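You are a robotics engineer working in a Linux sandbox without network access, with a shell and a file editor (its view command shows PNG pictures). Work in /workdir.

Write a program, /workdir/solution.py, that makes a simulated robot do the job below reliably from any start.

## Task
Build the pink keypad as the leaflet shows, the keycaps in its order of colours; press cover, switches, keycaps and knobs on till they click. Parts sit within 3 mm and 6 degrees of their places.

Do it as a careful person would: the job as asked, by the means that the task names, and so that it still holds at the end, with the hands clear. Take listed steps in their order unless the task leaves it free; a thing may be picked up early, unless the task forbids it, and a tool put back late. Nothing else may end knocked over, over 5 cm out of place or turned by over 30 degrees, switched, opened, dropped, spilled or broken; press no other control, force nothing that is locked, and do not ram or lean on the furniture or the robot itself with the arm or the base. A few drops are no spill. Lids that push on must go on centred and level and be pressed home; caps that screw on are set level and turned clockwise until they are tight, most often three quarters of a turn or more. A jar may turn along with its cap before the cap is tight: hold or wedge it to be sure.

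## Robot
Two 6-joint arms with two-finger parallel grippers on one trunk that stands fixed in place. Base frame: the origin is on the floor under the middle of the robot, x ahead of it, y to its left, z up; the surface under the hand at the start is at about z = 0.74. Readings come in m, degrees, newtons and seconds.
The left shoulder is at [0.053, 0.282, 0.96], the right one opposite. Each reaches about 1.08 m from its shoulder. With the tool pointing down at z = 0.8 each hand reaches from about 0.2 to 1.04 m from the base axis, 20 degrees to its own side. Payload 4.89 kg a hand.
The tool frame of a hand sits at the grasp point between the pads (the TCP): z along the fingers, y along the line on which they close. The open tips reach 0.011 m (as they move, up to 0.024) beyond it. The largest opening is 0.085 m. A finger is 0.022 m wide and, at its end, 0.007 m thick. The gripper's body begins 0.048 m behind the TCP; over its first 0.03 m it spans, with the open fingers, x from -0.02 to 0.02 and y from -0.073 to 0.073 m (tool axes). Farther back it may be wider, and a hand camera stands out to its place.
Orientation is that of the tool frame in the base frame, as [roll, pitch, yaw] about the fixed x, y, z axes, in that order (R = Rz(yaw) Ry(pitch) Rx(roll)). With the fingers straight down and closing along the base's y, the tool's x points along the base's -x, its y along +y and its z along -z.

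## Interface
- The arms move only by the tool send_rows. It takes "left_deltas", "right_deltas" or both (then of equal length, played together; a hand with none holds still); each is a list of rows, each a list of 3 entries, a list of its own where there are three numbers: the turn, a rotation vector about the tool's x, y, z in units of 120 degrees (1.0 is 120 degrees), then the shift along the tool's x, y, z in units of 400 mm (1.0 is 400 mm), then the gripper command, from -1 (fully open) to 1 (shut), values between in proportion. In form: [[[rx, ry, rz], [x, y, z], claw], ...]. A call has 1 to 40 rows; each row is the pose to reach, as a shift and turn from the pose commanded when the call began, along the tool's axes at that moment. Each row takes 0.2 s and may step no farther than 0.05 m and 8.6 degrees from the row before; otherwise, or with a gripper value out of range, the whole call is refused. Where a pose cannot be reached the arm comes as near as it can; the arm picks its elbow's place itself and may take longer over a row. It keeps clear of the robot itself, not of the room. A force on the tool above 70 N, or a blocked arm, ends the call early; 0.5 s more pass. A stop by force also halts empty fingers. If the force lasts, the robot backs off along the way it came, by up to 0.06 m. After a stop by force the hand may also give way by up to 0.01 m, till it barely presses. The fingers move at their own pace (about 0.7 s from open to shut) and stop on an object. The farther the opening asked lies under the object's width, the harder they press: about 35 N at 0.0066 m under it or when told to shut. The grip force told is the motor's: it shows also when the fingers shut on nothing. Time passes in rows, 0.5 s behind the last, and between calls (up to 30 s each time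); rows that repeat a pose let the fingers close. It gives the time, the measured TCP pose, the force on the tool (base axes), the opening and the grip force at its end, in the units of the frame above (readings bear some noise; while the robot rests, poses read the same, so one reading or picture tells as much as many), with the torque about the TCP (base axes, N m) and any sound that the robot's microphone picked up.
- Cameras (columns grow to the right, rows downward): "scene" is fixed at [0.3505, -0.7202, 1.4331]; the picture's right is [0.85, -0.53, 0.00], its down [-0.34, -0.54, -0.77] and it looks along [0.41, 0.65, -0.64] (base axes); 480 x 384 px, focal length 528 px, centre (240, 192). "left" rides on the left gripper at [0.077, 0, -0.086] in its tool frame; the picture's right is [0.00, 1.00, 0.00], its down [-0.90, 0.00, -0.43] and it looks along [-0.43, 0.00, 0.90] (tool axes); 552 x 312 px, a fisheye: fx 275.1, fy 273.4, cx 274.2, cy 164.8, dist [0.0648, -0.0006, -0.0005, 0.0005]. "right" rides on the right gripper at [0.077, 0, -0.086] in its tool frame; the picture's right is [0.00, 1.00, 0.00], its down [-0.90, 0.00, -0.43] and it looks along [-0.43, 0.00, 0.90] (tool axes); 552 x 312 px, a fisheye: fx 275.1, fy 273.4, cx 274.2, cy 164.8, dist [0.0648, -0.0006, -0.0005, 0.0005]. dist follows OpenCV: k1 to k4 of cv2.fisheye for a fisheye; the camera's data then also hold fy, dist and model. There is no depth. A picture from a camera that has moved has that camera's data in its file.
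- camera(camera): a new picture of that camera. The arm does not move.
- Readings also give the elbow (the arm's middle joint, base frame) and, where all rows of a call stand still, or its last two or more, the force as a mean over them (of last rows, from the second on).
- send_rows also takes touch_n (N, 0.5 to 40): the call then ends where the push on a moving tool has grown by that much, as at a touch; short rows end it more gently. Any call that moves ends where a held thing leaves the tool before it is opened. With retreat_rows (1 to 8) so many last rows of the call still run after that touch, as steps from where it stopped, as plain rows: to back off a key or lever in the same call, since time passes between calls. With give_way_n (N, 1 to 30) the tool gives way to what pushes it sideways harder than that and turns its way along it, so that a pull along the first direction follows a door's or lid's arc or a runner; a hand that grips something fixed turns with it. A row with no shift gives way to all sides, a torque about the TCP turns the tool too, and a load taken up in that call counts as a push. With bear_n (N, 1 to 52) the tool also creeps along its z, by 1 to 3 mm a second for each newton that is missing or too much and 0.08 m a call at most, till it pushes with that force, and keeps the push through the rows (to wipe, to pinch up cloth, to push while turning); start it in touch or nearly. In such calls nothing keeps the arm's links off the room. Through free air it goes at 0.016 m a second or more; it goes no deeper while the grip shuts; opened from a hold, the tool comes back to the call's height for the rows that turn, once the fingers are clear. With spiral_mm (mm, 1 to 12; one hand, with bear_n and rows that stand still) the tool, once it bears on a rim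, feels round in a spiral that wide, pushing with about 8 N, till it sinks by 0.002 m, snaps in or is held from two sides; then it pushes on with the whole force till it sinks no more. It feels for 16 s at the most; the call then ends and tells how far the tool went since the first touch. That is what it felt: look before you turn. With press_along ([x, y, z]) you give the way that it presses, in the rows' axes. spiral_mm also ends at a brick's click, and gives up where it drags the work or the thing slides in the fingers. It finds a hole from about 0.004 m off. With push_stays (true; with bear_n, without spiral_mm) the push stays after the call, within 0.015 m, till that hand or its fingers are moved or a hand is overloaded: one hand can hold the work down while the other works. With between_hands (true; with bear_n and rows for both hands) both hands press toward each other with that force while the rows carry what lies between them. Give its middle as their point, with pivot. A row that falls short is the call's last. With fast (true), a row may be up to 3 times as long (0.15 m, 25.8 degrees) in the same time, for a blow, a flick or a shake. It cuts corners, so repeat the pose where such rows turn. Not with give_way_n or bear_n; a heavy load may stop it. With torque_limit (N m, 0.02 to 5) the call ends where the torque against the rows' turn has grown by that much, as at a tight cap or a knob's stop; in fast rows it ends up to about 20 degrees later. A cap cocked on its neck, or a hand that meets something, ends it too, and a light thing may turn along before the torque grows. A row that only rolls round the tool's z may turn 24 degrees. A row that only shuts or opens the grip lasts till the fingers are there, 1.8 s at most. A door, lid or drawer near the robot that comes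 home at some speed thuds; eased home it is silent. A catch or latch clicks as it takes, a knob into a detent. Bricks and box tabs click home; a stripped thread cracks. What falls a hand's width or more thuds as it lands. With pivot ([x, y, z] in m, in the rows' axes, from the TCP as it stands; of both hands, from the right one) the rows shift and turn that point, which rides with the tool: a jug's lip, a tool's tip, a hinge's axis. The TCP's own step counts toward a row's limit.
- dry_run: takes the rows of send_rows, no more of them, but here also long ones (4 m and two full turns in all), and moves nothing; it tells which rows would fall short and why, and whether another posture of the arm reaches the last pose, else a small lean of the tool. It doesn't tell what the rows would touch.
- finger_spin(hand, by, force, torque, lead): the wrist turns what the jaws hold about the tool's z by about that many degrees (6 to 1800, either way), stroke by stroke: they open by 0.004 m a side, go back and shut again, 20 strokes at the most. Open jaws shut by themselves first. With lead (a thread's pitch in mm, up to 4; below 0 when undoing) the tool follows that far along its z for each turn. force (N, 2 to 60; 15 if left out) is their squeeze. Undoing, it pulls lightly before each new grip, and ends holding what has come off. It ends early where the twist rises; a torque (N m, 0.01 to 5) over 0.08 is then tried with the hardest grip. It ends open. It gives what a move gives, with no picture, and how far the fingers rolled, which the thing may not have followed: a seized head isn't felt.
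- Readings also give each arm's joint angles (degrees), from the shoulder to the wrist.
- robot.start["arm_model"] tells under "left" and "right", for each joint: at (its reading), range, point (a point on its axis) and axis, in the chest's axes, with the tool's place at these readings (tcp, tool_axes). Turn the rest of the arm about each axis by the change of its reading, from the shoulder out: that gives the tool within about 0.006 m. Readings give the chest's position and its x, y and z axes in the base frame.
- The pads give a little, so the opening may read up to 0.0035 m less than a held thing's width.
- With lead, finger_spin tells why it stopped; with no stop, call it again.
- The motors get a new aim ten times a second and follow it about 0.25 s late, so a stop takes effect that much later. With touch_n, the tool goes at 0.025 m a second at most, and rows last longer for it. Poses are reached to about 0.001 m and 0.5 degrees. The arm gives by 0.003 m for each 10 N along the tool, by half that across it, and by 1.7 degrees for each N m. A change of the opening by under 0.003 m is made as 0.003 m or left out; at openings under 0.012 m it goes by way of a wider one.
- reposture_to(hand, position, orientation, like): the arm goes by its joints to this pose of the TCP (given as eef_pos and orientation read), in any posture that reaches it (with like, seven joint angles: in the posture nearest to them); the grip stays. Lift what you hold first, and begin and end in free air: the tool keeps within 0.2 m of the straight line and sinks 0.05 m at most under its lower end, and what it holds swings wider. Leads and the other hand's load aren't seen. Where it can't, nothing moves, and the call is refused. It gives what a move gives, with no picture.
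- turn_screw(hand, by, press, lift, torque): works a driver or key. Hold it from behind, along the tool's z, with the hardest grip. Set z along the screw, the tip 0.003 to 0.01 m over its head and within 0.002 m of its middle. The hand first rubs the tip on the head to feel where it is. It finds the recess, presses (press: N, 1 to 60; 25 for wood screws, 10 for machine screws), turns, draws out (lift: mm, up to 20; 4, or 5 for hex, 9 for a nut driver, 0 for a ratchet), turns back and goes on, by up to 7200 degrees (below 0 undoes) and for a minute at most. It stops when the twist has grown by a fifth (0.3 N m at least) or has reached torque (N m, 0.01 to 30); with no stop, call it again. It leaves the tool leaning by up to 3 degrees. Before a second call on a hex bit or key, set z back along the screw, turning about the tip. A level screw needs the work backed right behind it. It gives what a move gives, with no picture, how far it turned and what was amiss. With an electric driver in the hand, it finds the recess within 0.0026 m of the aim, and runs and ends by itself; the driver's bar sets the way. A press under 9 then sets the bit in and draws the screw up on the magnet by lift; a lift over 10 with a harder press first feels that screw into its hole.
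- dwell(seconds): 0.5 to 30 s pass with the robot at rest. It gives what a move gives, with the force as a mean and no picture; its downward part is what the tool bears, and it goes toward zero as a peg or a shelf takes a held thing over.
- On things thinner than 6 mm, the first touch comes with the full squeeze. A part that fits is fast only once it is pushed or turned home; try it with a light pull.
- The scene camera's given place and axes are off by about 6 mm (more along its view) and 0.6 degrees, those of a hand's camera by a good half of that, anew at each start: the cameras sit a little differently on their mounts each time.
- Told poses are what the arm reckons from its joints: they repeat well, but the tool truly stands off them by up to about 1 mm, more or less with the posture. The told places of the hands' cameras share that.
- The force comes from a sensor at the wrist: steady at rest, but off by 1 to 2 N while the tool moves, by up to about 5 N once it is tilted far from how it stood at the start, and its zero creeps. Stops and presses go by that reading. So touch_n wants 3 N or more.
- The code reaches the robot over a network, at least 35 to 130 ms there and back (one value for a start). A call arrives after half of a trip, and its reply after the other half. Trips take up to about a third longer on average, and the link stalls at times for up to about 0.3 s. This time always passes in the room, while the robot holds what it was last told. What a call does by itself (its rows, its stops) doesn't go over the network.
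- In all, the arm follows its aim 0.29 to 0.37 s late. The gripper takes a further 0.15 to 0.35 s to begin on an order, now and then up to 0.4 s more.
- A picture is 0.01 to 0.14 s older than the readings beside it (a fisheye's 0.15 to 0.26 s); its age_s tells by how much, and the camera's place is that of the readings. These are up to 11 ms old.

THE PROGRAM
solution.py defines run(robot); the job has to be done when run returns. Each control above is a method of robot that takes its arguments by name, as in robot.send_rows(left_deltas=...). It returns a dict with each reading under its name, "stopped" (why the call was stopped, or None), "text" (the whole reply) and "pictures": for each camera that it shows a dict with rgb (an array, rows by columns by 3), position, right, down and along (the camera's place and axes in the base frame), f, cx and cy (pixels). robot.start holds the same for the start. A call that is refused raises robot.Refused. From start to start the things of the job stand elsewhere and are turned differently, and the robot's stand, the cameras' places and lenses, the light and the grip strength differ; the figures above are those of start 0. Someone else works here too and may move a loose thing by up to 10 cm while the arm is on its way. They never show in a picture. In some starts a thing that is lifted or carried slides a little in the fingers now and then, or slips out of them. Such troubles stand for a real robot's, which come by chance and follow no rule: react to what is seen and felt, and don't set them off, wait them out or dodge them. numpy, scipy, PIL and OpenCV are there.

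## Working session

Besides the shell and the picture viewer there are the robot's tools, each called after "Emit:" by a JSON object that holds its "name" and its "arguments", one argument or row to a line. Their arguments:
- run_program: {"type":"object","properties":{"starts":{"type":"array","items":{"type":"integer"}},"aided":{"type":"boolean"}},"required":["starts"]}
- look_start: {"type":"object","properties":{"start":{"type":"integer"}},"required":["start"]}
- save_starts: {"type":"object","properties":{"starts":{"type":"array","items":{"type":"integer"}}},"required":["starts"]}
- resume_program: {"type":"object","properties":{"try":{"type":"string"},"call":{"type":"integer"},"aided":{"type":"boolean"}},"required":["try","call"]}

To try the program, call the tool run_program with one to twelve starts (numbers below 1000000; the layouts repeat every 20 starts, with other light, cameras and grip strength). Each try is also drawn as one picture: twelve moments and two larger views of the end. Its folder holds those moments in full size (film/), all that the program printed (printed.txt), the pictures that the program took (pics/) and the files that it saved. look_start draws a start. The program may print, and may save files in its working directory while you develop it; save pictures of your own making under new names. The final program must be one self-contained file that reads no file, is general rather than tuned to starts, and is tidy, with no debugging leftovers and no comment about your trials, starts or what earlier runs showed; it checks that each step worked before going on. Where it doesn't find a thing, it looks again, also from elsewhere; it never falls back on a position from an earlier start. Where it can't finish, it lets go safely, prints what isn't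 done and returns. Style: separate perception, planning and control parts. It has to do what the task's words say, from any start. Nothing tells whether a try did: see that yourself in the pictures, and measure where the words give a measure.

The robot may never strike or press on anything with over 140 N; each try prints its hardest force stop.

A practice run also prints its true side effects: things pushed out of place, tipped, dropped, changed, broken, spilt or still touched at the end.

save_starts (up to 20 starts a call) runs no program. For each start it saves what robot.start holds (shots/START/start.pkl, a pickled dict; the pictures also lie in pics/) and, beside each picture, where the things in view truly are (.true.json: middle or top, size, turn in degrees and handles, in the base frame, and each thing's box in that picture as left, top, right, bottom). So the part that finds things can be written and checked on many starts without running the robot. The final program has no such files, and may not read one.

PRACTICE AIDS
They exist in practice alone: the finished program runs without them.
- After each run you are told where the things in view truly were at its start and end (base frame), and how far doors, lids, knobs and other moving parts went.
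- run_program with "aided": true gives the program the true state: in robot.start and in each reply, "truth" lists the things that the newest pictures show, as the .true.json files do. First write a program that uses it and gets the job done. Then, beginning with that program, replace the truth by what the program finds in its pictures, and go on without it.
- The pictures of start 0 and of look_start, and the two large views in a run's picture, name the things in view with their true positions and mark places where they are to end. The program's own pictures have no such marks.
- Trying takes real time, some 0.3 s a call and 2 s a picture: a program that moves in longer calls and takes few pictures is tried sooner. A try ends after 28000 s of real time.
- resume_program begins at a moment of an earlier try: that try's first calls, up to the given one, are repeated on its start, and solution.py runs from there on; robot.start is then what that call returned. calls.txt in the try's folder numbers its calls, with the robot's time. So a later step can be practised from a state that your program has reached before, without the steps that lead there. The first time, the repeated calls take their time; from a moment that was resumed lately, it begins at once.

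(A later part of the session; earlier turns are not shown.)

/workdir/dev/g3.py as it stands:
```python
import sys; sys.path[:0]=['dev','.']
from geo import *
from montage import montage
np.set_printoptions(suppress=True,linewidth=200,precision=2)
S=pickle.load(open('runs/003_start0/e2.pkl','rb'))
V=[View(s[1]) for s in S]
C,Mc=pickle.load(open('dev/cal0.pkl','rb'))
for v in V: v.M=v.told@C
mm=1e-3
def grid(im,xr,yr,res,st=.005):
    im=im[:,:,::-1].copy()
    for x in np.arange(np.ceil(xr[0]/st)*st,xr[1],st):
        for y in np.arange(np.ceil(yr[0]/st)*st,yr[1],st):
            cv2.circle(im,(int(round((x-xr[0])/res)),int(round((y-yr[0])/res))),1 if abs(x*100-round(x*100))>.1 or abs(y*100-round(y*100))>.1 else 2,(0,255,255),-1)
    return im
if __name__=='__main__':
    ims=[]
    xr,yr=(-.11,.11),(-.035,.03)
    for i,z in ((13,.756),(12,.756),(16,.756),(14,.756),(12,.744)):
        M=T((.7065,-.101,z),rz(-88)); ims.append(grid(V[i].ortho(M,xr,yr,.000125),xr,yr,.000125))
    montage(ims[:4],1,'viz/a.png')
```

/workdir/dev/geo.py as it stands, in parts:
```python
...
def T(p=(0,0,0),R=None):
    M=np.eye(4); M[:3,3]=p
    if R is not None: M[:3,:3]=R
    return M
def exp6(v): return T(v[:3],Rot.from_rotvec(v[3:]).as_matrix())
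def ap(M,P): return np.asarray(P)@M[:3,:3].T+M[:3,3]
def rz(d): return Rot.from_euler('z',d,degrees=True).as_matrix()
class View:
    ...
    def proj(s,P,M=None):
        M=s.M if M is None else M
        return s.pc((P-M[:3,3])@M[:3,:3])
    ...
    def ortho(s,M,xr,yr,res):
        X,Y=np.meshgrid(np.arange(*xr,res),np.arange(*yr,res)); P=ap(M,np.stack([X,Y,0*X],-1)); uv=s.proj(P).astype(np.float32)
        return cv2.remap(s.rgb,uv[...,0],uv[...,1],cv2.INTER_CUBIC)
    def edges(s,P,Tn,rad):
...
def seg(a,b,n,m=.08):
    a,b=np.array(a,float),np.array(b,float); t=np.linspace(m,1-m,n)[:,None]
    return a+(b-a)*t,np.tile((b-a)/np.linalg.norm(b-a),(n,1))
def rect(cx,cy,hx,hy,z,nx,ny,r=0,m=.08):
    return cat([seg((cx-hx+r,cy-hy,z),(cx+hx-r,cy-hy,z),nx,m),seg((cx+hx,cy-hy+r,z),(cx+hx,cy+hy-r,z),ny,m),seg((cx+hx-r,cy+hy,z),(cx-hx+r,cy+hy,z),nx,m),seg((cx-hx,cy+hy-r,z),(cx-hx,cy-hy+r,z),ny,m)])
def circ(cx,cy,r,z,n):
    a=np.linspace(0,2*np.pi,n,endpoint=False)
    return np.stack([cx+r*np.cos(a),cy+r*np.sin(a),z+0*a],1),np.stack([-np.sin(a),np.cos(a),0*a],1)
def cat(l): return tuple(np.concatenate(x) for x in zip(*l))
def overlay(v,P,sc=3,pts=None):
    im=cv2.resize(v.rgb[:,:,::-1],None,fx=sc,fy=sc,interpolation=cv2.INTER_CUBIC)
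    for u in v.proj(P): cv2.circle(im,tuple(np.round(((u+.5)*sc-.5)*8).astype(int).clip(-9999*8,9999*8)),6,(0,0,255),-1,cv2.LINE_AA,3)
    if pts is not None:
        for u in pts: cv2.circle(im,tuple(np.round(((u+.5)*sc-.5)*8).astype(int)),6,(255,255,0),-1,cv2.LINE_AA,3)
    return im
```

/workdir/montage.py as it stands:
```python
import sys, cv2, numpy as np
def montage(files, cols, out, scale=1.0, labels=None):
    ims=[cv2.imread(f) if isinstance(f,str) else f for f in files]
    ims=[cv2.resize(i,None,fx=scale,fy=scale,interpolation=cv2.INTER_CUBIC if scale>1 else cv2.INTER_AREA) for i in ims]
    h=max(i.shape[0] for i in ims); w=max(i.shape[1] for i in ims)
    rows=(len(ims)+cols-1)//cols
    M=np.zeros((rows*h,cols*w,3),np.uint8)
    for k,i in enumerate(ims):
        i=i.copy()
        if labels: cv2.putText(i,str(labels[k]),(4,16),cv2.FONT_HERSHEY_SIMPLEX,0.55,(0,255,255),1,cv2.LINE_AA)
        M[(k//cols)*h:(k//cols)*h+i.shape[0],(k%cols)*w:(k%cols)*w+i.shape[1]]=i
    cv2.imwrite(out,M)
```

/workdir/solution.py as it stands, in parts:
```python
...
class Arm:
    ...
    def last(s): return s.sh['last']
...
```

View /workdir/viz/a.png

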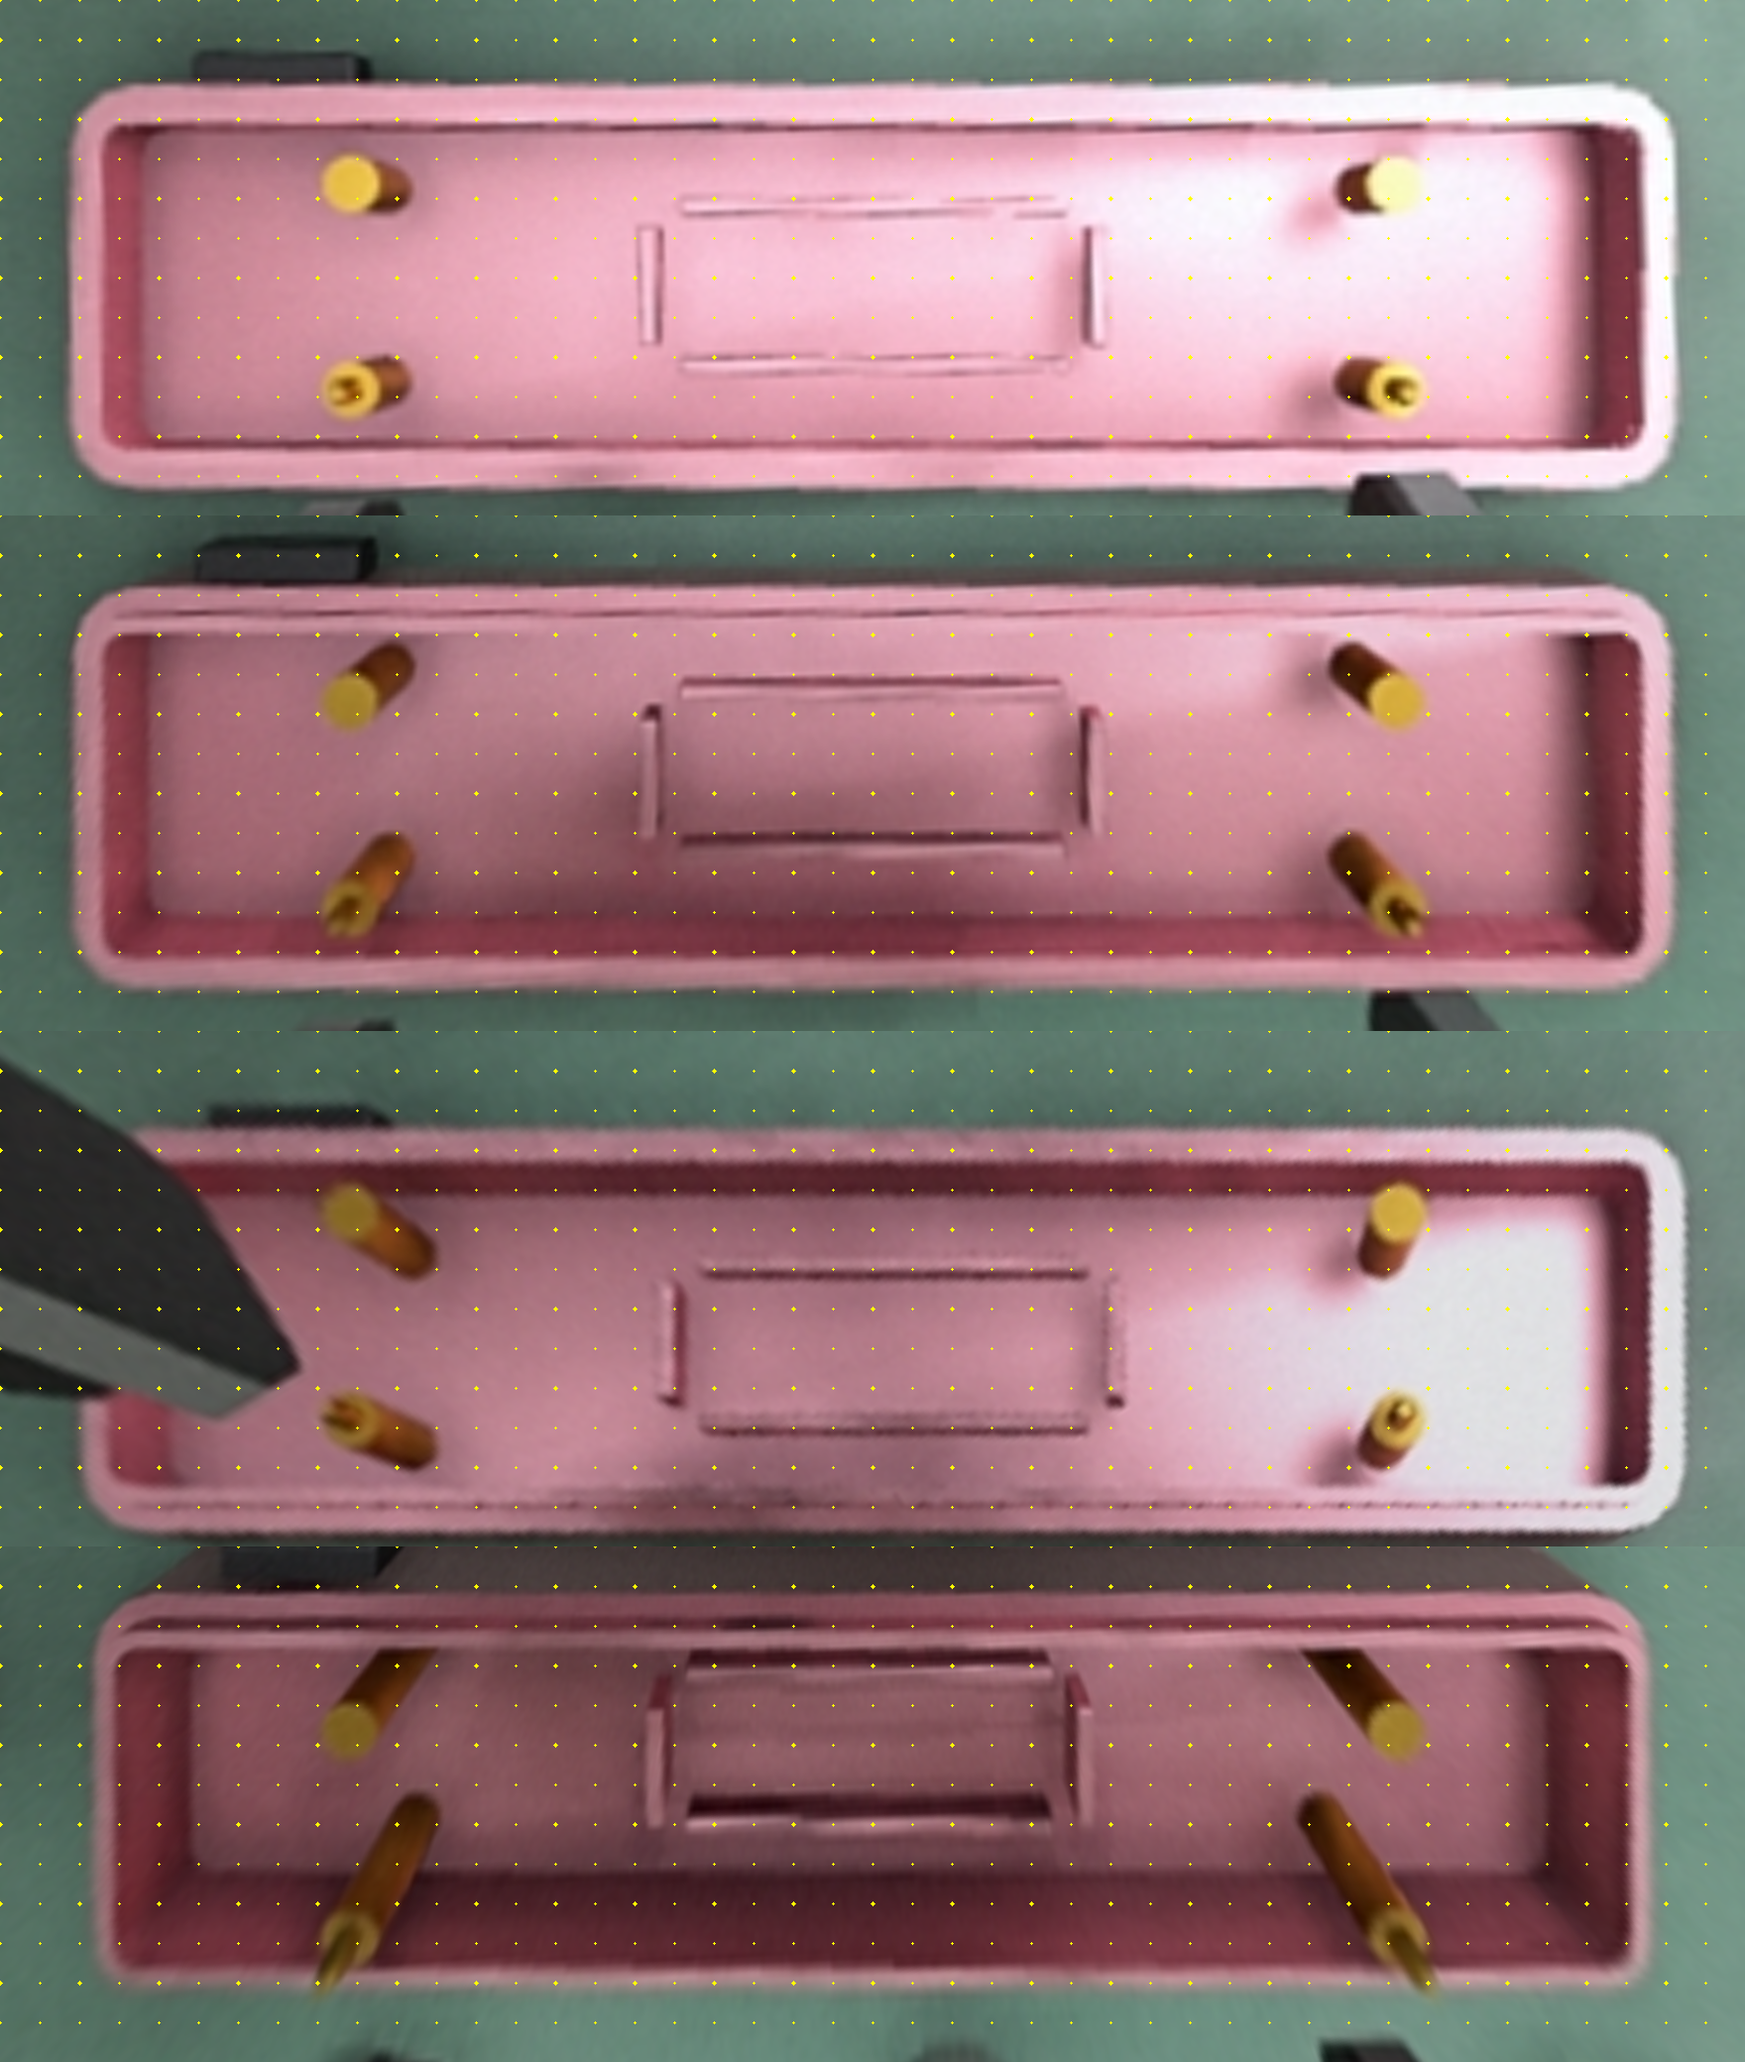

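```bash
cd /workdir; cat > dev/g4.py <<'E'
from g3 import *
def fit(model,g0,M0,idx,free,rads=(5,4,3,2,1.5,1.5),thr=8,show=None,six=False):
    keys=list(g0); g=dict(g0); x=np.zeros(6); dv=np.zeros((len(idx),3))
    def pose(x): return M0@exp6(np.r_[x[:2]*mm,x[2]*mm*six,np.radians(x[3:5])*six,np.radians(x[5])])
    for it,rad in enumerate(rads):
        obs=[]; M=pose(x)
        for j,i in enumerate(idx):
            v=V[i]; Mi=T(dv[j]*mm)@M; P,Tn,vis=model(g,ap(np.linalg.inv(Mi),v.M[:3,3])/mm)
            q,n,b,ok=v.edges(ap(Mi,P*mm),Tn@M[:3,:3].T,rad); obs.append((q,n,ok&vis&(b>thr)))
        def res(y):
            gg=dict(g); gg.update(zip(free,y[6+dv.size:])); M=pose(y[:6]); d=y[6:6+dv.size].reshape(-1,3); P=model(gg,np.zeros(3))[0]*mm
            return np.concatenate([(((V[i].proj(ap(T(d[j]*mm)@M,P))-q)*n).sum(1))[ok] for j,(i,(q,n,ok)) in enumerate(zip(idx,obs))]+[d.ravel()*2,(y[6+dv.size:]-[g0[k] for k in free])*.05,y[:6]*.001])
        r=least_squares(res,np.r_[x,dv.ravel(),[g[k] for k in free]],loss='cauchy',f_scale=max(.3,rad/5))
        x=r.x[:6]; dv=r.x[6:6+dv.size].reshape(-1,3); g.update(zip(free,r.x[6+dv.size:]))
    print(x,{k:round(float(v),2) for k,v in g.items()},np.median(abs(r.fun)).round(2),abs(dv).max().round(2))
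    M=pose(x); ims=[]
    for j,i in enumerate(idx):
        if show and i in show:
            Mi=T(dv[j]*mm)@M; P,Tn,vis=model(g,ap(np.linalg.inv(Mi),V[i].M[:3,3])/mm)
            P=ap(Mi,P[vis]*mm); im=overlay(V[i],P,3); u=V[i].proj(P)*3; a=np.maximum(u.min(0)-20,0).astype(int); b=(u.max(0)+20).astype(int)
            ims.append(im[a[1]:b[1],a[0]:b[0]][::-1,::-1].copy())
    return M,ims
def vis_all(c): return c+(np.ones(len(c[0]),bool),)
def facing(c,cam,sign=1):
    n=np.stack([c[1][:,1],-c[1][:,0],0*c[1][:,0]],1)
    return c+((((cam-c[0])*n).sum(1)*sign/np.linalg.norm(cam-c[0],axis=1))>.2,)
def case(g,cam):
    l=[facing(rect(0,0,g['ix'],g['iy'],g['lipz'],24,6,5,.02),cam,-1),
       facing(rect(0,0,g['ox'],g['oy'],g['stepz'],24,6,8,.02),cam),
       facing(rect(0,0,g['ox'],g['oy'],g['botz'],24,6,8,.02),cam),
       facing(rect(0,0,g['ix'],g['iy'],g['floorz'],24,6,5,.02),cam,-1)]
    for a in(-1,1):
        for b in(-1,1): l.append(vis_all(circ(a*g['px'],b*g['py'],g['pr'],g['pz'],14)))
    return cat(l)
def board(g,cam):
    l=[facing(rect(0,0,g['hx'],g['hy'],g['t'],24,6,4,.02),cam,-1),facing(rect(0,0,g['hx'],g['hy'],g['t'],24,6,4,.02),cam,1),facing(rect(0,0,g['hx'],g['hy'],0,24,6,4,.02),cam,1)]
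    for a in(-1,1):
        l.append(vis_all(circ(a*g['px'],g['py'],g['pr'],g['t'],8)))
        l.append(vis_all(rect(a*g['ex'],0,g['eh'],g['eh'],g['ez'],4,4,0,.2)))
    l.append(vis_all(rect(0,g['uy'],g['uhx'],g['uhy'],g['uz'],5,3,0,.2)))
    return cat(l)
def switch(g,cam):
    return cat([facing(rect(0,0,g['b'],g['b'],0,7,7,0,.15),cam),facing(rect(0,0,g['f'],g['f'],g['fz'],7,7,0,.1),cam),facing(rect(0,0,g['t'],g['t'],g['tz'],7,7,0,.15),cam,-1),facing(rect(0,0,g['t'],g['t'],g['tz'],7,7,0,.15),cam),facing(circ(0,0,g['s'],g['sz'],16),cam,-1),facing(circ(0,0,g['s2'],g['tz'],16),cam)])
def bat(g,cam):
    return cat([facing(rect(0,0,g['x'],g['y'],0,10,6,2,.05),cam),facing(rect(0,0,g['x'],g['y'],g['z'],10,6,2,.05),cam,-1),vis_all(seg((g['b'],-8,g['z']),(g['b'],8,g['z']),6)),vis_all(seg((-g['b'],-8,g['z']),(-g['b'],8,g['z']),6))])
def cyl(g,cam):
    return cat([facing(circ(0,0,g['r'],0,32),cam),vis_all(circ(0,0,g['r'],g['z'],32))])
if __name__=='__main__':
    g=dict(ix=99,iy=21,lipz=13,ox=104,oy=26,stepz=11,botz=0,floorz=2,px=66,py=13,pr=3.5,pz=16)
    M,a=fit(case,g,T((.7068,-.101,.74),rz(-88)),range(12,23),list(g),show=[14,21])
    g=dict(hx=96,hy=20,t=1.6,px=66,py=13,pr=2.2,ex=83,eh=6,ez=7,uy=16.5,uhx=6,uhy=3.5,uz=4)
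    M,b=fit(board,g,T((.531,.033,.74),rz(-145)),range(23,32),list(g),show=[25,30])
    montage(a+b,1,'viz/a.png',.8)
    g=dict(b=6.8,f=7.8,fz=5,t=6,tz=11,s=2.3,sz=15,s2=2.5)
    M,a=fit(switch,g,T((.655,.107,.74),rz(141)),[32,33,34],list(g),show=[32,33,34],rads=(4,3,2,1.5),thr=4)
    g=dict(x=28,y=9,z=11,b=8)
    M,b=fit(bat,g,T((.728,-.279,.74),rz(-3)),[36,37],list(g),show=[])
    g=dict(r=9,z=10)
    M,c=fit(cyl,g,T((.505,-.113,.74)),[35,30,31],list(g),show=[35])
    montage(a+b+c,4,'viz/b.png',1.6)
E
python3 dev/g4.py
```

```text
[ 0.05  0.82  0.    0.   -0.   -0.03] {'ix': 98.74, 'iy': 20.95, 'lipz': 13.74, 'ox': 103.95, 'oy': 26.04, 'stepz': 11.84, 'botz': 2.23, 'floorz': 4.84, 'px': 65.87, 'py': 13.04, 'pr': 3.42, 'pz': 16.25} 0.14 0.43
[-0.64  0.2  -0.    0.    0.   -0.05] {'hx': 96.32, 'hy': 20.4, 't': 0.03, 'px': 66.2, 'py': 13.41, 'pr': 1.77, 'ex': 83.2, 'eh': 5.92, 'ez': 5.77, 'uy': 16.63, 'uhx': 5.96, 'uhy': 3.49, 'uz': 2.64} 0.18 2.07
[-0.11 -0.81  0.    0.   -0.   -0.04] {'b': 7.27, 'f': 6.02, 'fz': 3.86, 't': 5.94, 'tz': 11.58, 's': 2.04, 'sz': 15.3, 's2': 2.67} 0.07 0.04Traceback (most recent call last):
  File "/workdir/dev/g4.py", line 55, in <module>
    M,a=fit(switch,g,T((.655,.107,.74),rz(141)),[32,33,34],list(g),show=[32,33,34],rads=(4,3,2,1.5),thr=4)
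        ~~~^^^^^^^^^^^^^^^^^^^^^^^^^^^^^^^^^^^^^^^^^^^^^^^^^^^^^^^^^^^^^^^^^^^^^^^^^^^^^^^^^^^^^^^^^^^^^^^
  File "/workdir/dev/g4.py", line 20, in fit
    P=ap(Mi,P[vis]*mm); im=overlay(V[i],P,3); u=V[i].proj(P)*3; a=np.maximum(u.min(0)-20,0).astype(int); b=(u.max(0)+20).astype(int)
                                                                             ~~~~~^^^
    return umr_minimum(a, axis, None, out, keepdims, initial, where)
ValueError: zero-size array to reduction operation minimum which has no identity
```

View /workdir/viz/a.png

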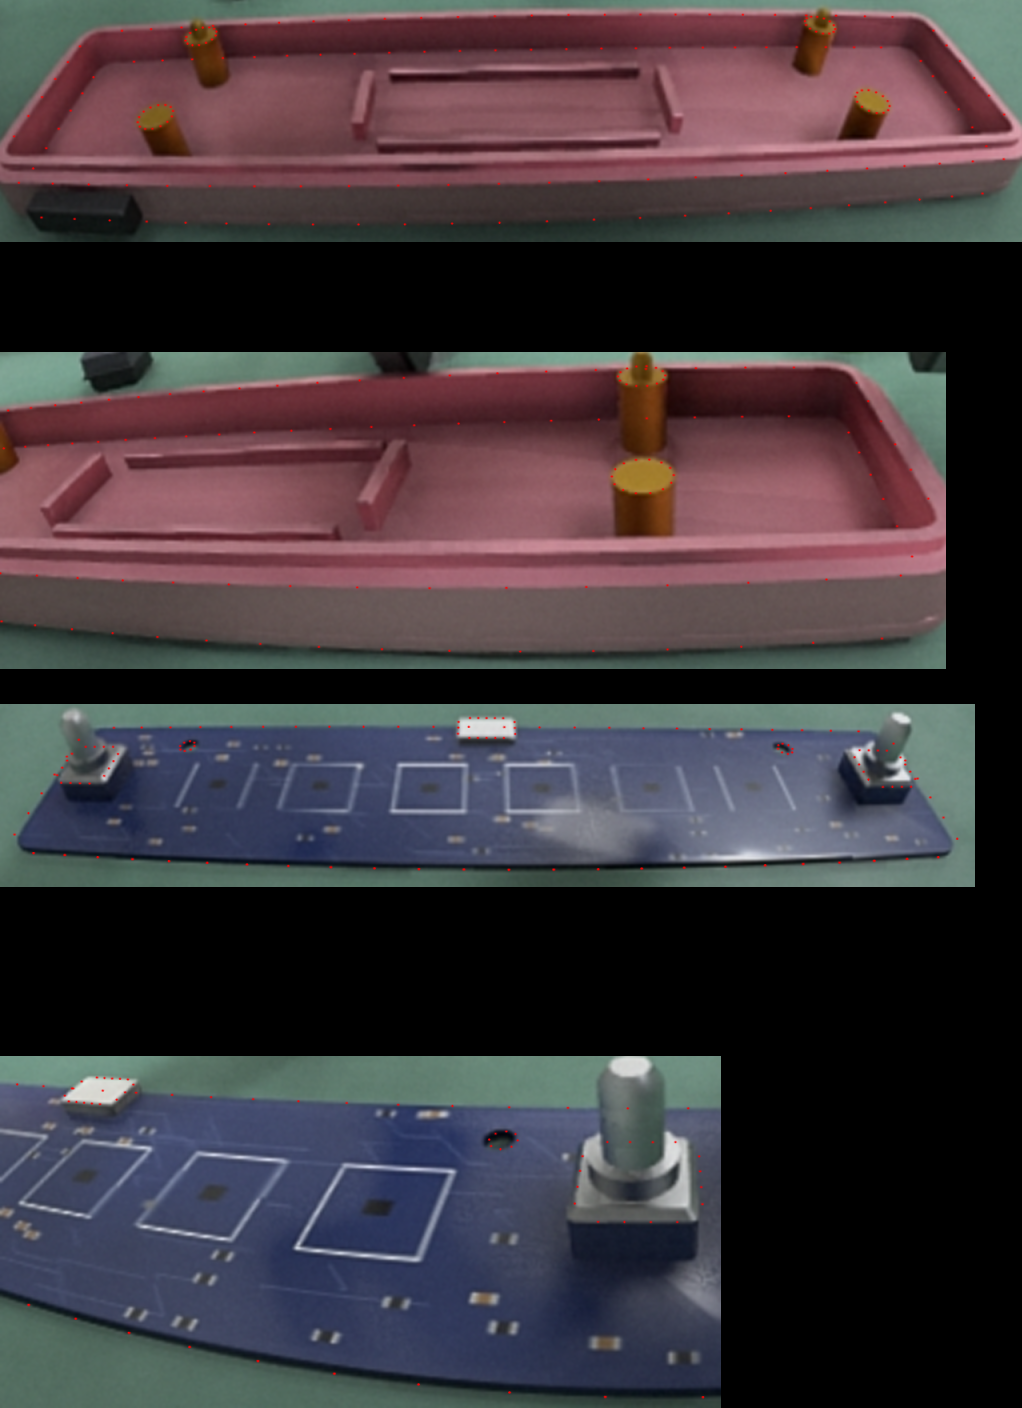

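View /workdir/viz/b.png

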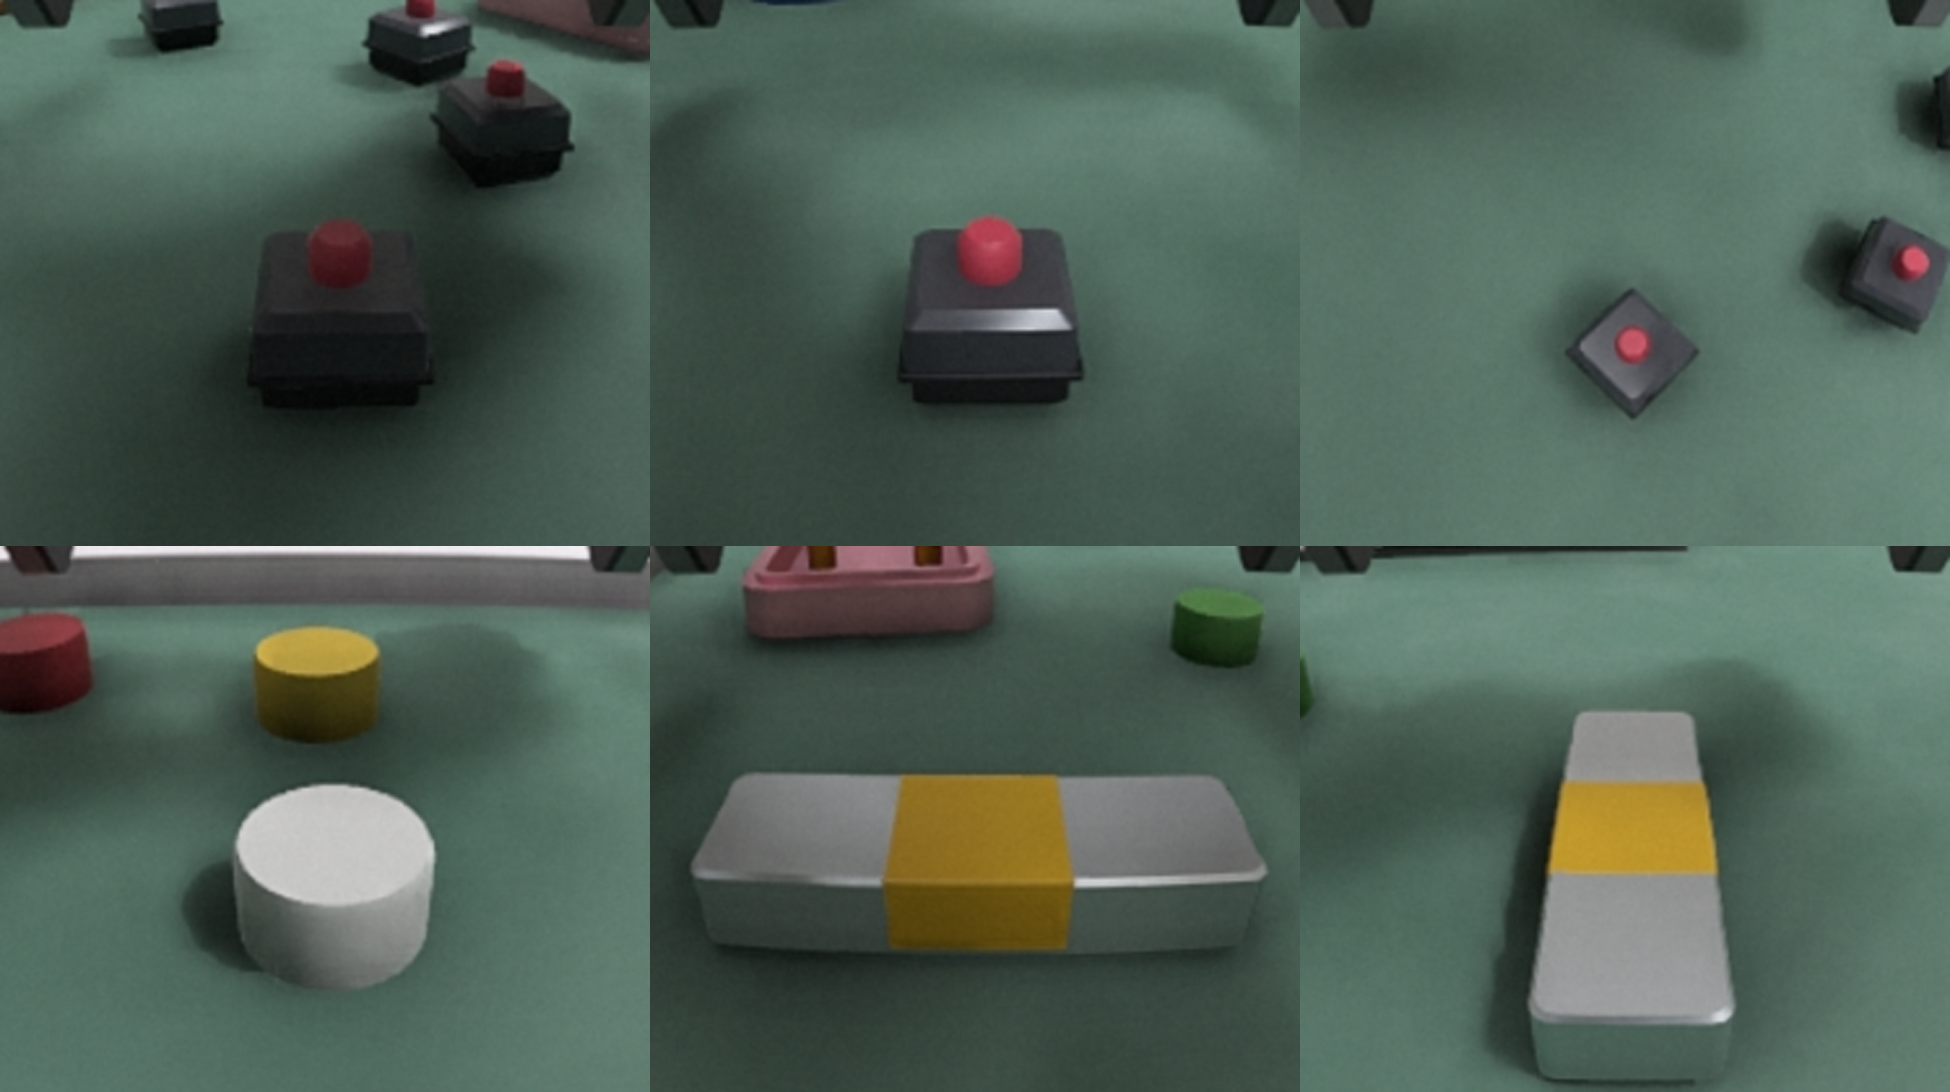

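```bash
cd /workdir; cat > dev/g5.py <<'E'
from g4 import *
def board(g,cam):
    l=[facing(rect(0,0,g['hx'],g['hy'],g['t'],24,6,4,.02),cam,-1),facing(rect(0,0,g['hx'],g['hy'],0,24,6,4,.02),cam,1)]
    for a in(-1,1):
        l.append(vis_all(circ(a*g['px'],g['py'],g['pr'],g['t'],8)))
        l.append(vis_all(rect(a*g['ex'],0,g['eh'],g['eh'],g['ez'],4,4,0,.2)))
        l.append(vis_all(circ(a*g['ex'],0,g['sr'],g['sz'],10)))
    l.append(vis_all(rect(0,g['uy'],g['uhx'],g['uhy'],g['uz'],5,3,0,.2)))
    return cat(l)
g=dict(hx=96,hy=20,t=1.6,px=66,py=13,pr=1.8,ex=83,eh=5.8,ez=7.2,uy=16.5,uhx=6,uhy=3.5,uz=4,sr=1.8,sz=20)
M,b=fit(board,g,T((.5315,.0333,.74),rz(-145)),range(23,32),[k for k in g if k not in('hx','hy')],show=[30],rads=(3,3,2,1.5,1.5))
g=dict(x=28,y=9,z=11,b=8)
M,b2=fit(bat,g,T((.728,-.279,.74),rz(-3)),[36,37,12],list(g),show=[])
g=dict(r=9,z=10)
M,c=fit(cyl,g,T((.505,-.113,.74)),[35,30,31],list(g),show=[35])
# vertical section through the switch's middle and the encoder's middle, and the fingers' inner faces
def section(v,M,xr,yr,res=.00005,st=.002):
    return grid(v.ortho(M,xr,yr,res),xr,yr,res,st)
Ms=T((.655,.107,.74),rz(141))@T((-.00011,-.00081,0))
up=T(R=np.array([[0,0,1],[1,0,0],[0,-1,0.]]))
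ims=[section(V[32],Ms@T((d,0,0))@up,(-.011,.011),(-.018,.004)) for d in (0,.0068,.0078)]
Mb=T((.5315,.0333,.74),rz(-145))@T((.083,0,0))@T(R=rz(-90))
ims+=[section(V[30],Mb@T((d,0,0))@up,(-.011,.011),(-.022,.002)) for d in (0,.006)]
montage(ims,5,'viz/b.png',.9)
ims=[]
for i in (0,38,39,40,41):
    v=V[i]; w=S[i][4]; Mt=v.told@np.linalg.inv(T((.0768,0,-.0858),np.array([[0,-.903,-.43],[1,0,0],[0,-.43,.903]])))
    ims.append(section(v,Mt@T((.011,0,0))@T(R=np.array([[0,0,1],[1,0,0],[0,1,0.]])),(w/2-.012,w/2+.02),(-.02,.03),.0001,.005))
montage(ims,5,'viz/c.png',1)
E
cd dev; cd ..; python3 dev/g5.py
```

```text
[-0.31  0.45  0.   -0.   -0.   -0.06] {'hx': 96.0, 'hy': 20.0, 't': 1.35, 'px': 66.03, 'py': 13.11, 'pr': 1.87, 'ex': 82.97, 'eh': 5.93, 'ez': 6.67, 'uy': 16.55, 'uhx': 5.99, 'uhy': 3.51, 'uz': 3.69, 'sr': 1.78, 'sz': 19.78} 0.15 0.56
[ 1.19  0.32  0.   -0.    0.   -0.41] {'x': 27.58, 'y': 8.57, 'z': 10.22, 'b': 8.61} 0.09 0.82
[  -2.81  -10.52    0.     -0.     -0.   -133.19] {'r': 24.89, 'z': 8.33} 0.03 0.03
```

View /workdir/viz/b.png

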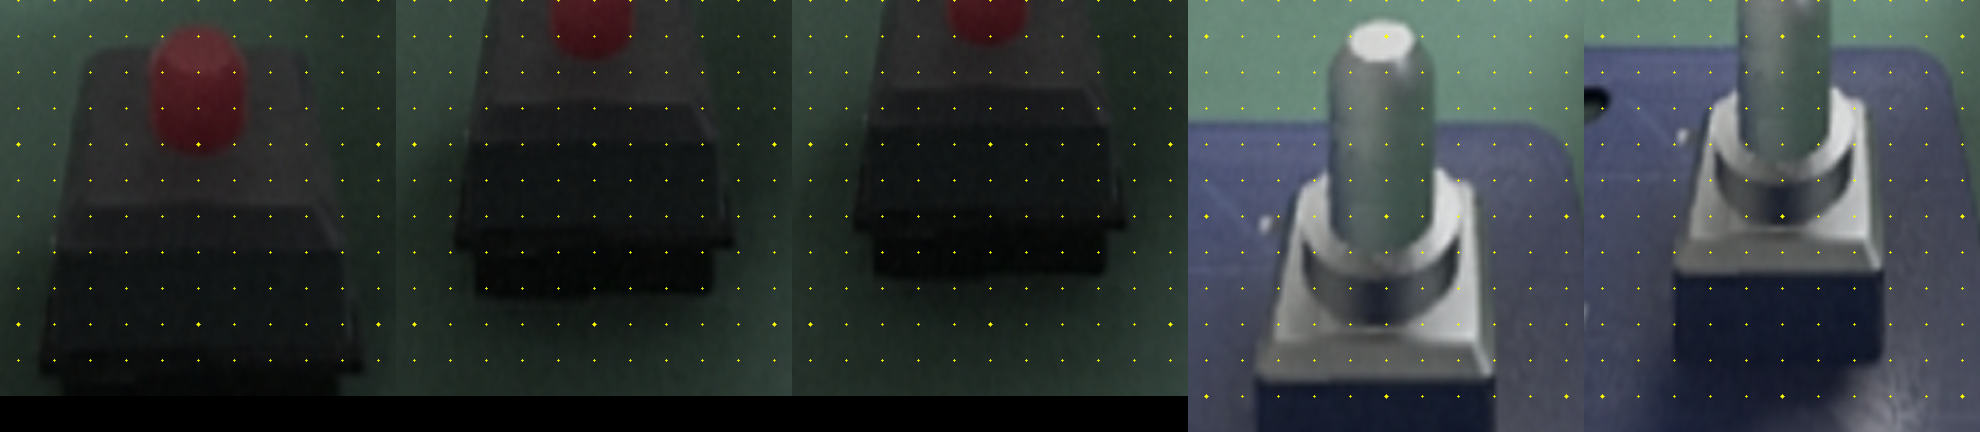

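View /workdir/viz/c.png

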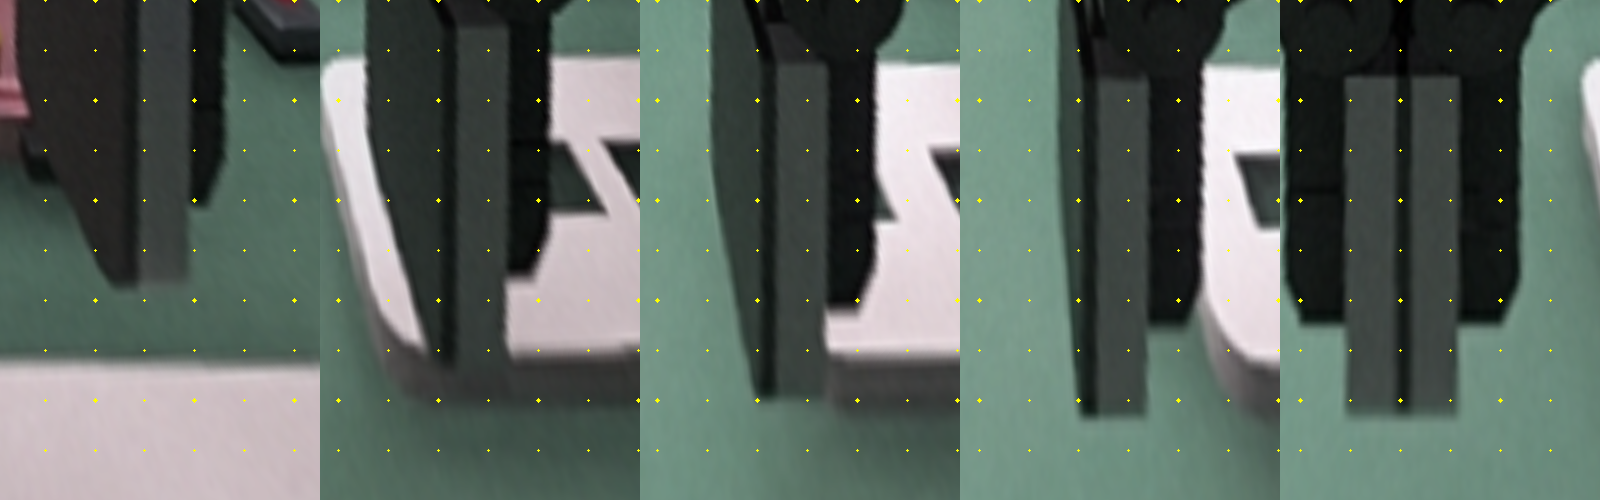

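```bash
cd /workdir; cat > dev/base2.py <<'E'
import numpy as np, pickle, time
from scipy.spatial.transform import Rotation as Rot
np.set_printoptions(suppress=True,linewidth=200,precision=2)
DOWN=np.diag([-1.,1.,-1.]); mm=1e-3
def rz(d): return Rot.from_euler('z',d,degrees=True).as_matrix()
def down(yaw=0,pitch=0): return rz(yaw)@Rot.from_euler('y',-pitch,degrees=True).as_matrix()@DOWN
def claw(w): return float(np.clip(1-2*w/0.085,-1,1))
class Arm:
    def __init__(s,robot,hand):
        s.r=robot; s.h=hand; s.grip=-1.0; s.last=robot.start; s.p,s.R=s.pose(); s.shots=[]
    def pose(s):
        return np.array(s.last[s.h+'_eef_pos']), Rot.from_euler('xyz',s.last[s.h+'_orientation'],degrees=True).as_matrix()
    def go(s,p=None,R=None,w=None,step=0.045,hold=0,d=None,tag=None,**kw):
        if w is not None: s.grip=claw(w)
        R=s.R if R is None else R; p=s.p if p is None else np.array(p,float)
        if d is not None: p=p+np.array(d)*mm
        rv=Rot.from_matrix(s.R.T@R).as_rotvec(); dp=s.R.T@(p-s.p)
        n=max(1,int(np.ceil(max(np.linalg.norm(dp)/step,np.degrees(np.linalg.norm(rv))/8))))
        rows=[[(rv*k/n/np.radians(120)).tolist(),(dp*k/n/.4).tolist(),s.grip] for k in range(1,n+1)]
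        rows+=[rows[-1]]*hold
        s.last=s.r.send_rows(**{s.h+'_deltas':rows},**kw); s.p,s.R=p,R
        if tag is not None: s.show(tag)
        if s.last['stopped'] or 'bear_n' in kw: s.p=s.pose()[0]
        return s.last
    def show(s,tag=''):
        r=s.last; h=s.h; p,R=s.pose()
        print(tag,'t',r['time'],p*1e3,'err',(p-s.p)*1e3,np.degrees(Rot.from_matrix(R@s.R.T).as_rotvec()),'F',r[h+'_ft_force'],'T',r[h+'_torque'],'w',r[h+'_grip_width'],r[h+'_grip_force'],'|',r['stopped'],[l for l in r['text'].split('\n') if not l.startswith(('left','right','chest','time'))])
    def snap(s,tag=''):
        pic=s.r.camera(camera=s.h)['pictures'][s.h]; s.shots.append((tag,pic,s.pose(),(s.p,s.R),s.last[s.h+'_grip_width']))
        R=np.array([pic['right'],pic['down'],pic['along']]).T@np.array([[0,-.903,-.43],[1,0,0],[0,-.43,.903]]).T/1.0003
        p=pic['position']-R@[.0768,0,-.0858]
        print('   pic',len(s.shots)-1,tag,'cam-cmd',(p-s.p)*1e3,np.degrees(Rot.from_matrix(R@s.R.T).as_rotvec()))
    def save(s): pickle.dump(s.shots,open('shots.pkl','wb'))
def truth(r,names):
    print('   truth',[(t['name'],t['centre'],t['yaw'],t['tilt'],t['foot_top_z']) for t in r['truth'] if any(n in t['name'] for n in names)])
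E
cat > dev/e3.py <<'E'
def run(robot):
    A=Arm(robot,'right'); L=Arm(robot,'left')
    L.go([0.45,0.45,1.0])
    A.go([.624,-.1,.80],down(0),tag='start'); A.snap()
    A.go(hold=4,tag='hold'); A.snap()
    for d in [(.2,0,0),(.2,0,0),(.5,0,0),(-.3,0,0),(-.6,0,0),(0,.3,0),(0,-.6,0),(0,.3,0),(20,0,0),(-20,0,0),(0,0,-20),(0,0,20)]:
        A.go(d=d,tag=str(d)); A.snap()
    for w in (.085,.05,.025,.0):
        A.go([.55,-.28,.79],w=w,hold=4,tag='over')
        A.go([.55,-.28,.74],touch_n=4,step=.004,tag='touch %g'%w)
        A.go(hold=2,tag='   rest')
        A.go(d=(0,0,5),tag='   up')
    A.save()
E
cat dev/base2.py dev/e3.py > solution.py
```

```text
(no output)
```

Emit:
{"name": "run_program", "arguments": {
  "starts": [0],
  "aided": true
}}

```text
start 0: the program ran to its end; ended at 46 s after 45 calls; force stops 0; side effects: none; picture: runs/004_start0/film.png
truly, at the start (base frame, m): keypad case middle [0.704, -0.101, 0.75], turned -88.0 degrees; keypad battery middle [0.728, -0.279, 0.745], turned -3.0 degrees; keypad board middle [0.531, 0.033, 0.75], turned -145.0 degrees; keypad cover middle [0.62, -0.1, 0.746], turned -90.0 degrees; key switch middle [0.655, 0.107, 0.748], turned 141.0 degrees; white keycap middle [0.505, -0.113, 0.745], turned 86.0 degrees; key switch middle [0.706, 0.045, 0.748], turned 89.0 degrees; yellow keycap middle [0.547, -0.111, 0.745], turned 161.0 degrees; key switch middle [0.672, 0.063, 0.748], turned -24.0 degrees; teal keycap middle [0.931, -0.373, 0.745], turned -1.0 degrees; key switch middle [0.829, 0.213, 0.748], turned -95.0 degrees; purple keycap middle [0.682, -0.336, 0.745], turned 155.0 degrees; key switch middle [0.768, -0.027, 0.748], turned -71.0 degrees; red keycap middle [0.555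, -0.066, 0.745], turned 157.0 degrees; key switch middle [0.752, 0.071, 0.748], turned -104.0 degrees; green keycap middle [0.779, -0.212, 0.745], turned 73.0 degrees
truly, at the end (base frame, m): keypad case middle [0.704, -0.101, 0.75], turned -88.0 degrees; keypad battery middle [0.728, -0.279, 0.745], turned -3.0 degrees; keypad board middle [0.531, 0.033, 0.75], turned -145.0 degrees; keypad cover middle [0.62, -0.1, 0.746], turned -90.0 degrees; key switch middle [0.655, 0.107, 0.748], turned 141.0 degrees; white keycap middle [0.505, -0.113, 0.745], turned 86.0 degrees; key switch middle [0.706, 0.045, 0.748], turned 89.0 degrees; yellow keycap middle [0.547, -0.111, 0.745], turned 161.0 degrees; key switch middle [0.672, 0.063, 0.748], turned -24.0 degrees; teal keycap middle [0.931, -0.373, 0.745], turned -1.0 degrees; key switch middle [0.829, 0.213, 0.748], turned -95.0 degrees; purple keycap middle [0.682, -0.336, 0.745], turned 155.0 degrees; key switch middle [0.768, -0.027, 0.748], turned -71.0 degrees; red keycap middle [0.555, -0.066, 0.745], turned 157.0 degrees; key switch middle [0.752, 0.071, 0.748], turned -104.0 degrees; green keycap middle [0.779, -0.212, 0.745], turned 73.0 degrees
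3, -0.1, 0.0] w 0.0503 0.0 | None []
touch 0.05 t 30.7 [ 549.8 -280.6  761.1] err [-0.2 -0.6 21.1] [0. 0. 0.] F [0.1, 0.3, 1.1] T [-0.01, 0.0, 0.01] w 0.05 0.1 | stopped in row 10 (right hand): the force on the tool changed by as much as was asked; the commanded pose now lies on the row's line, as far along as the tool got ["stopped in row 10 (right hand): the force on the tool changed by as much as was asked; the commanded pose now lies on the row's line, as far along as the tool got"]
   rest t 32.0 [ 549.9 -280.6  761.1] err [0.1 0.  0. ] [-0.1 -0.1 -0. ] F [-0.4, -0.4, 0.4] T [0.06, -0.04, 0.01] w 0.0503 0.1 | None []
   up t 32.9 [ 549.9 -280.4  765.8] err [ 0.1  0.2 -0.3] [-0.1 -0.1 -0. ] F [-0.9, 0.6, -0.7] T [-0.08, -0.13, 0.0] w 0.0503 0.0 | None []
over t 34.6 [ 550.3 -279.6  790.1] err [0.3 0.4 0.1] [-0.1 -0.1 -0. ] F [-0.4, 0.3, 0.4] T [-0.05, -0.07, -0.01] w 0.0253 0.2 | None []
touch 0.025 t 37.1 [ 550.4 -279.5  764.1] err [ 0.4  0.5 24.1] [-0.1 -0.1 -0. ] F [-0.6, -0.5, 0.0] T [0.07, -0.08, 0.01] w 0.0253 0.0 | stopped in row 9 (right hand): the force on the tool changed by as much as was asked; the commanded pose now lies on the row's line, as far along as the tool got ["stopped in row 9 (right hand): the force on the tool changed by as much as was asked; the commanded pose now lies on the row's line, as far along as the tool got"]
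   rest t 38.4 [ 550.4 -279.5  764.1] err [0. 0. 0.] [-0.1 -0.1 -0. ] F [-0.9, -0.4, 0.2] T [0.06, -0.13, 0.0] w 0.0253 0.0 | None []
   up t 39.4 [ 550.  -279.5  768.4] err [-0.4  0.  -0.7] [-0.1 -0.1 -0. ] F [-0.3, 0.0, -0.5] T [0.0, -0.03, 0.0] w 0.0253 0.0 | None []
over t 41.1 [ 549.4 -280.4  790. ] err [-0.6 -0.4  0. ] [-0.1 -0.1 -0. ] F [-0.9, 0.0, 0.2] T [0.0, -0.12, 0.0] w 0.0 25.8 | None []
touch 0 t 43.6 [ 549.9 -280.4  764.4] err [-0.1 -0.4 24.4] [-0.1 -0.1 -0. ] F [-0.7, -0.1, 0.3] T [0.03, -0.1, 0.0] w 0.0 25.7 | stopped in row 9 (right hand): the force on the tool changed by as much as was asked; the commanded pose now lies on the row's line, as far along as the tool got ["stopped in row 9 (right hand): the force on the tool changed by as much as was asked; the commanded pose now lies on the row's line, as far along as the tool got"]
   rest t 44.9 [ 549.9 -280.4  764.4] err [0. 0. 0.] [-0.1 -0.1 -0. ] F [-0.8, -0.2, 0.0] T [0.03, -0.11, 0.01] w 0.0 25.8 | None []
   up t 45.8 [ 549.8 -280.4  769.2] err [-0.1  0.  -0.2] [-0.1 -0.1 -0. ] F [-1.0, 0.0, -0.2] T [0.01, -0.14, 0.0] w 0.0 25.4 | None []
```

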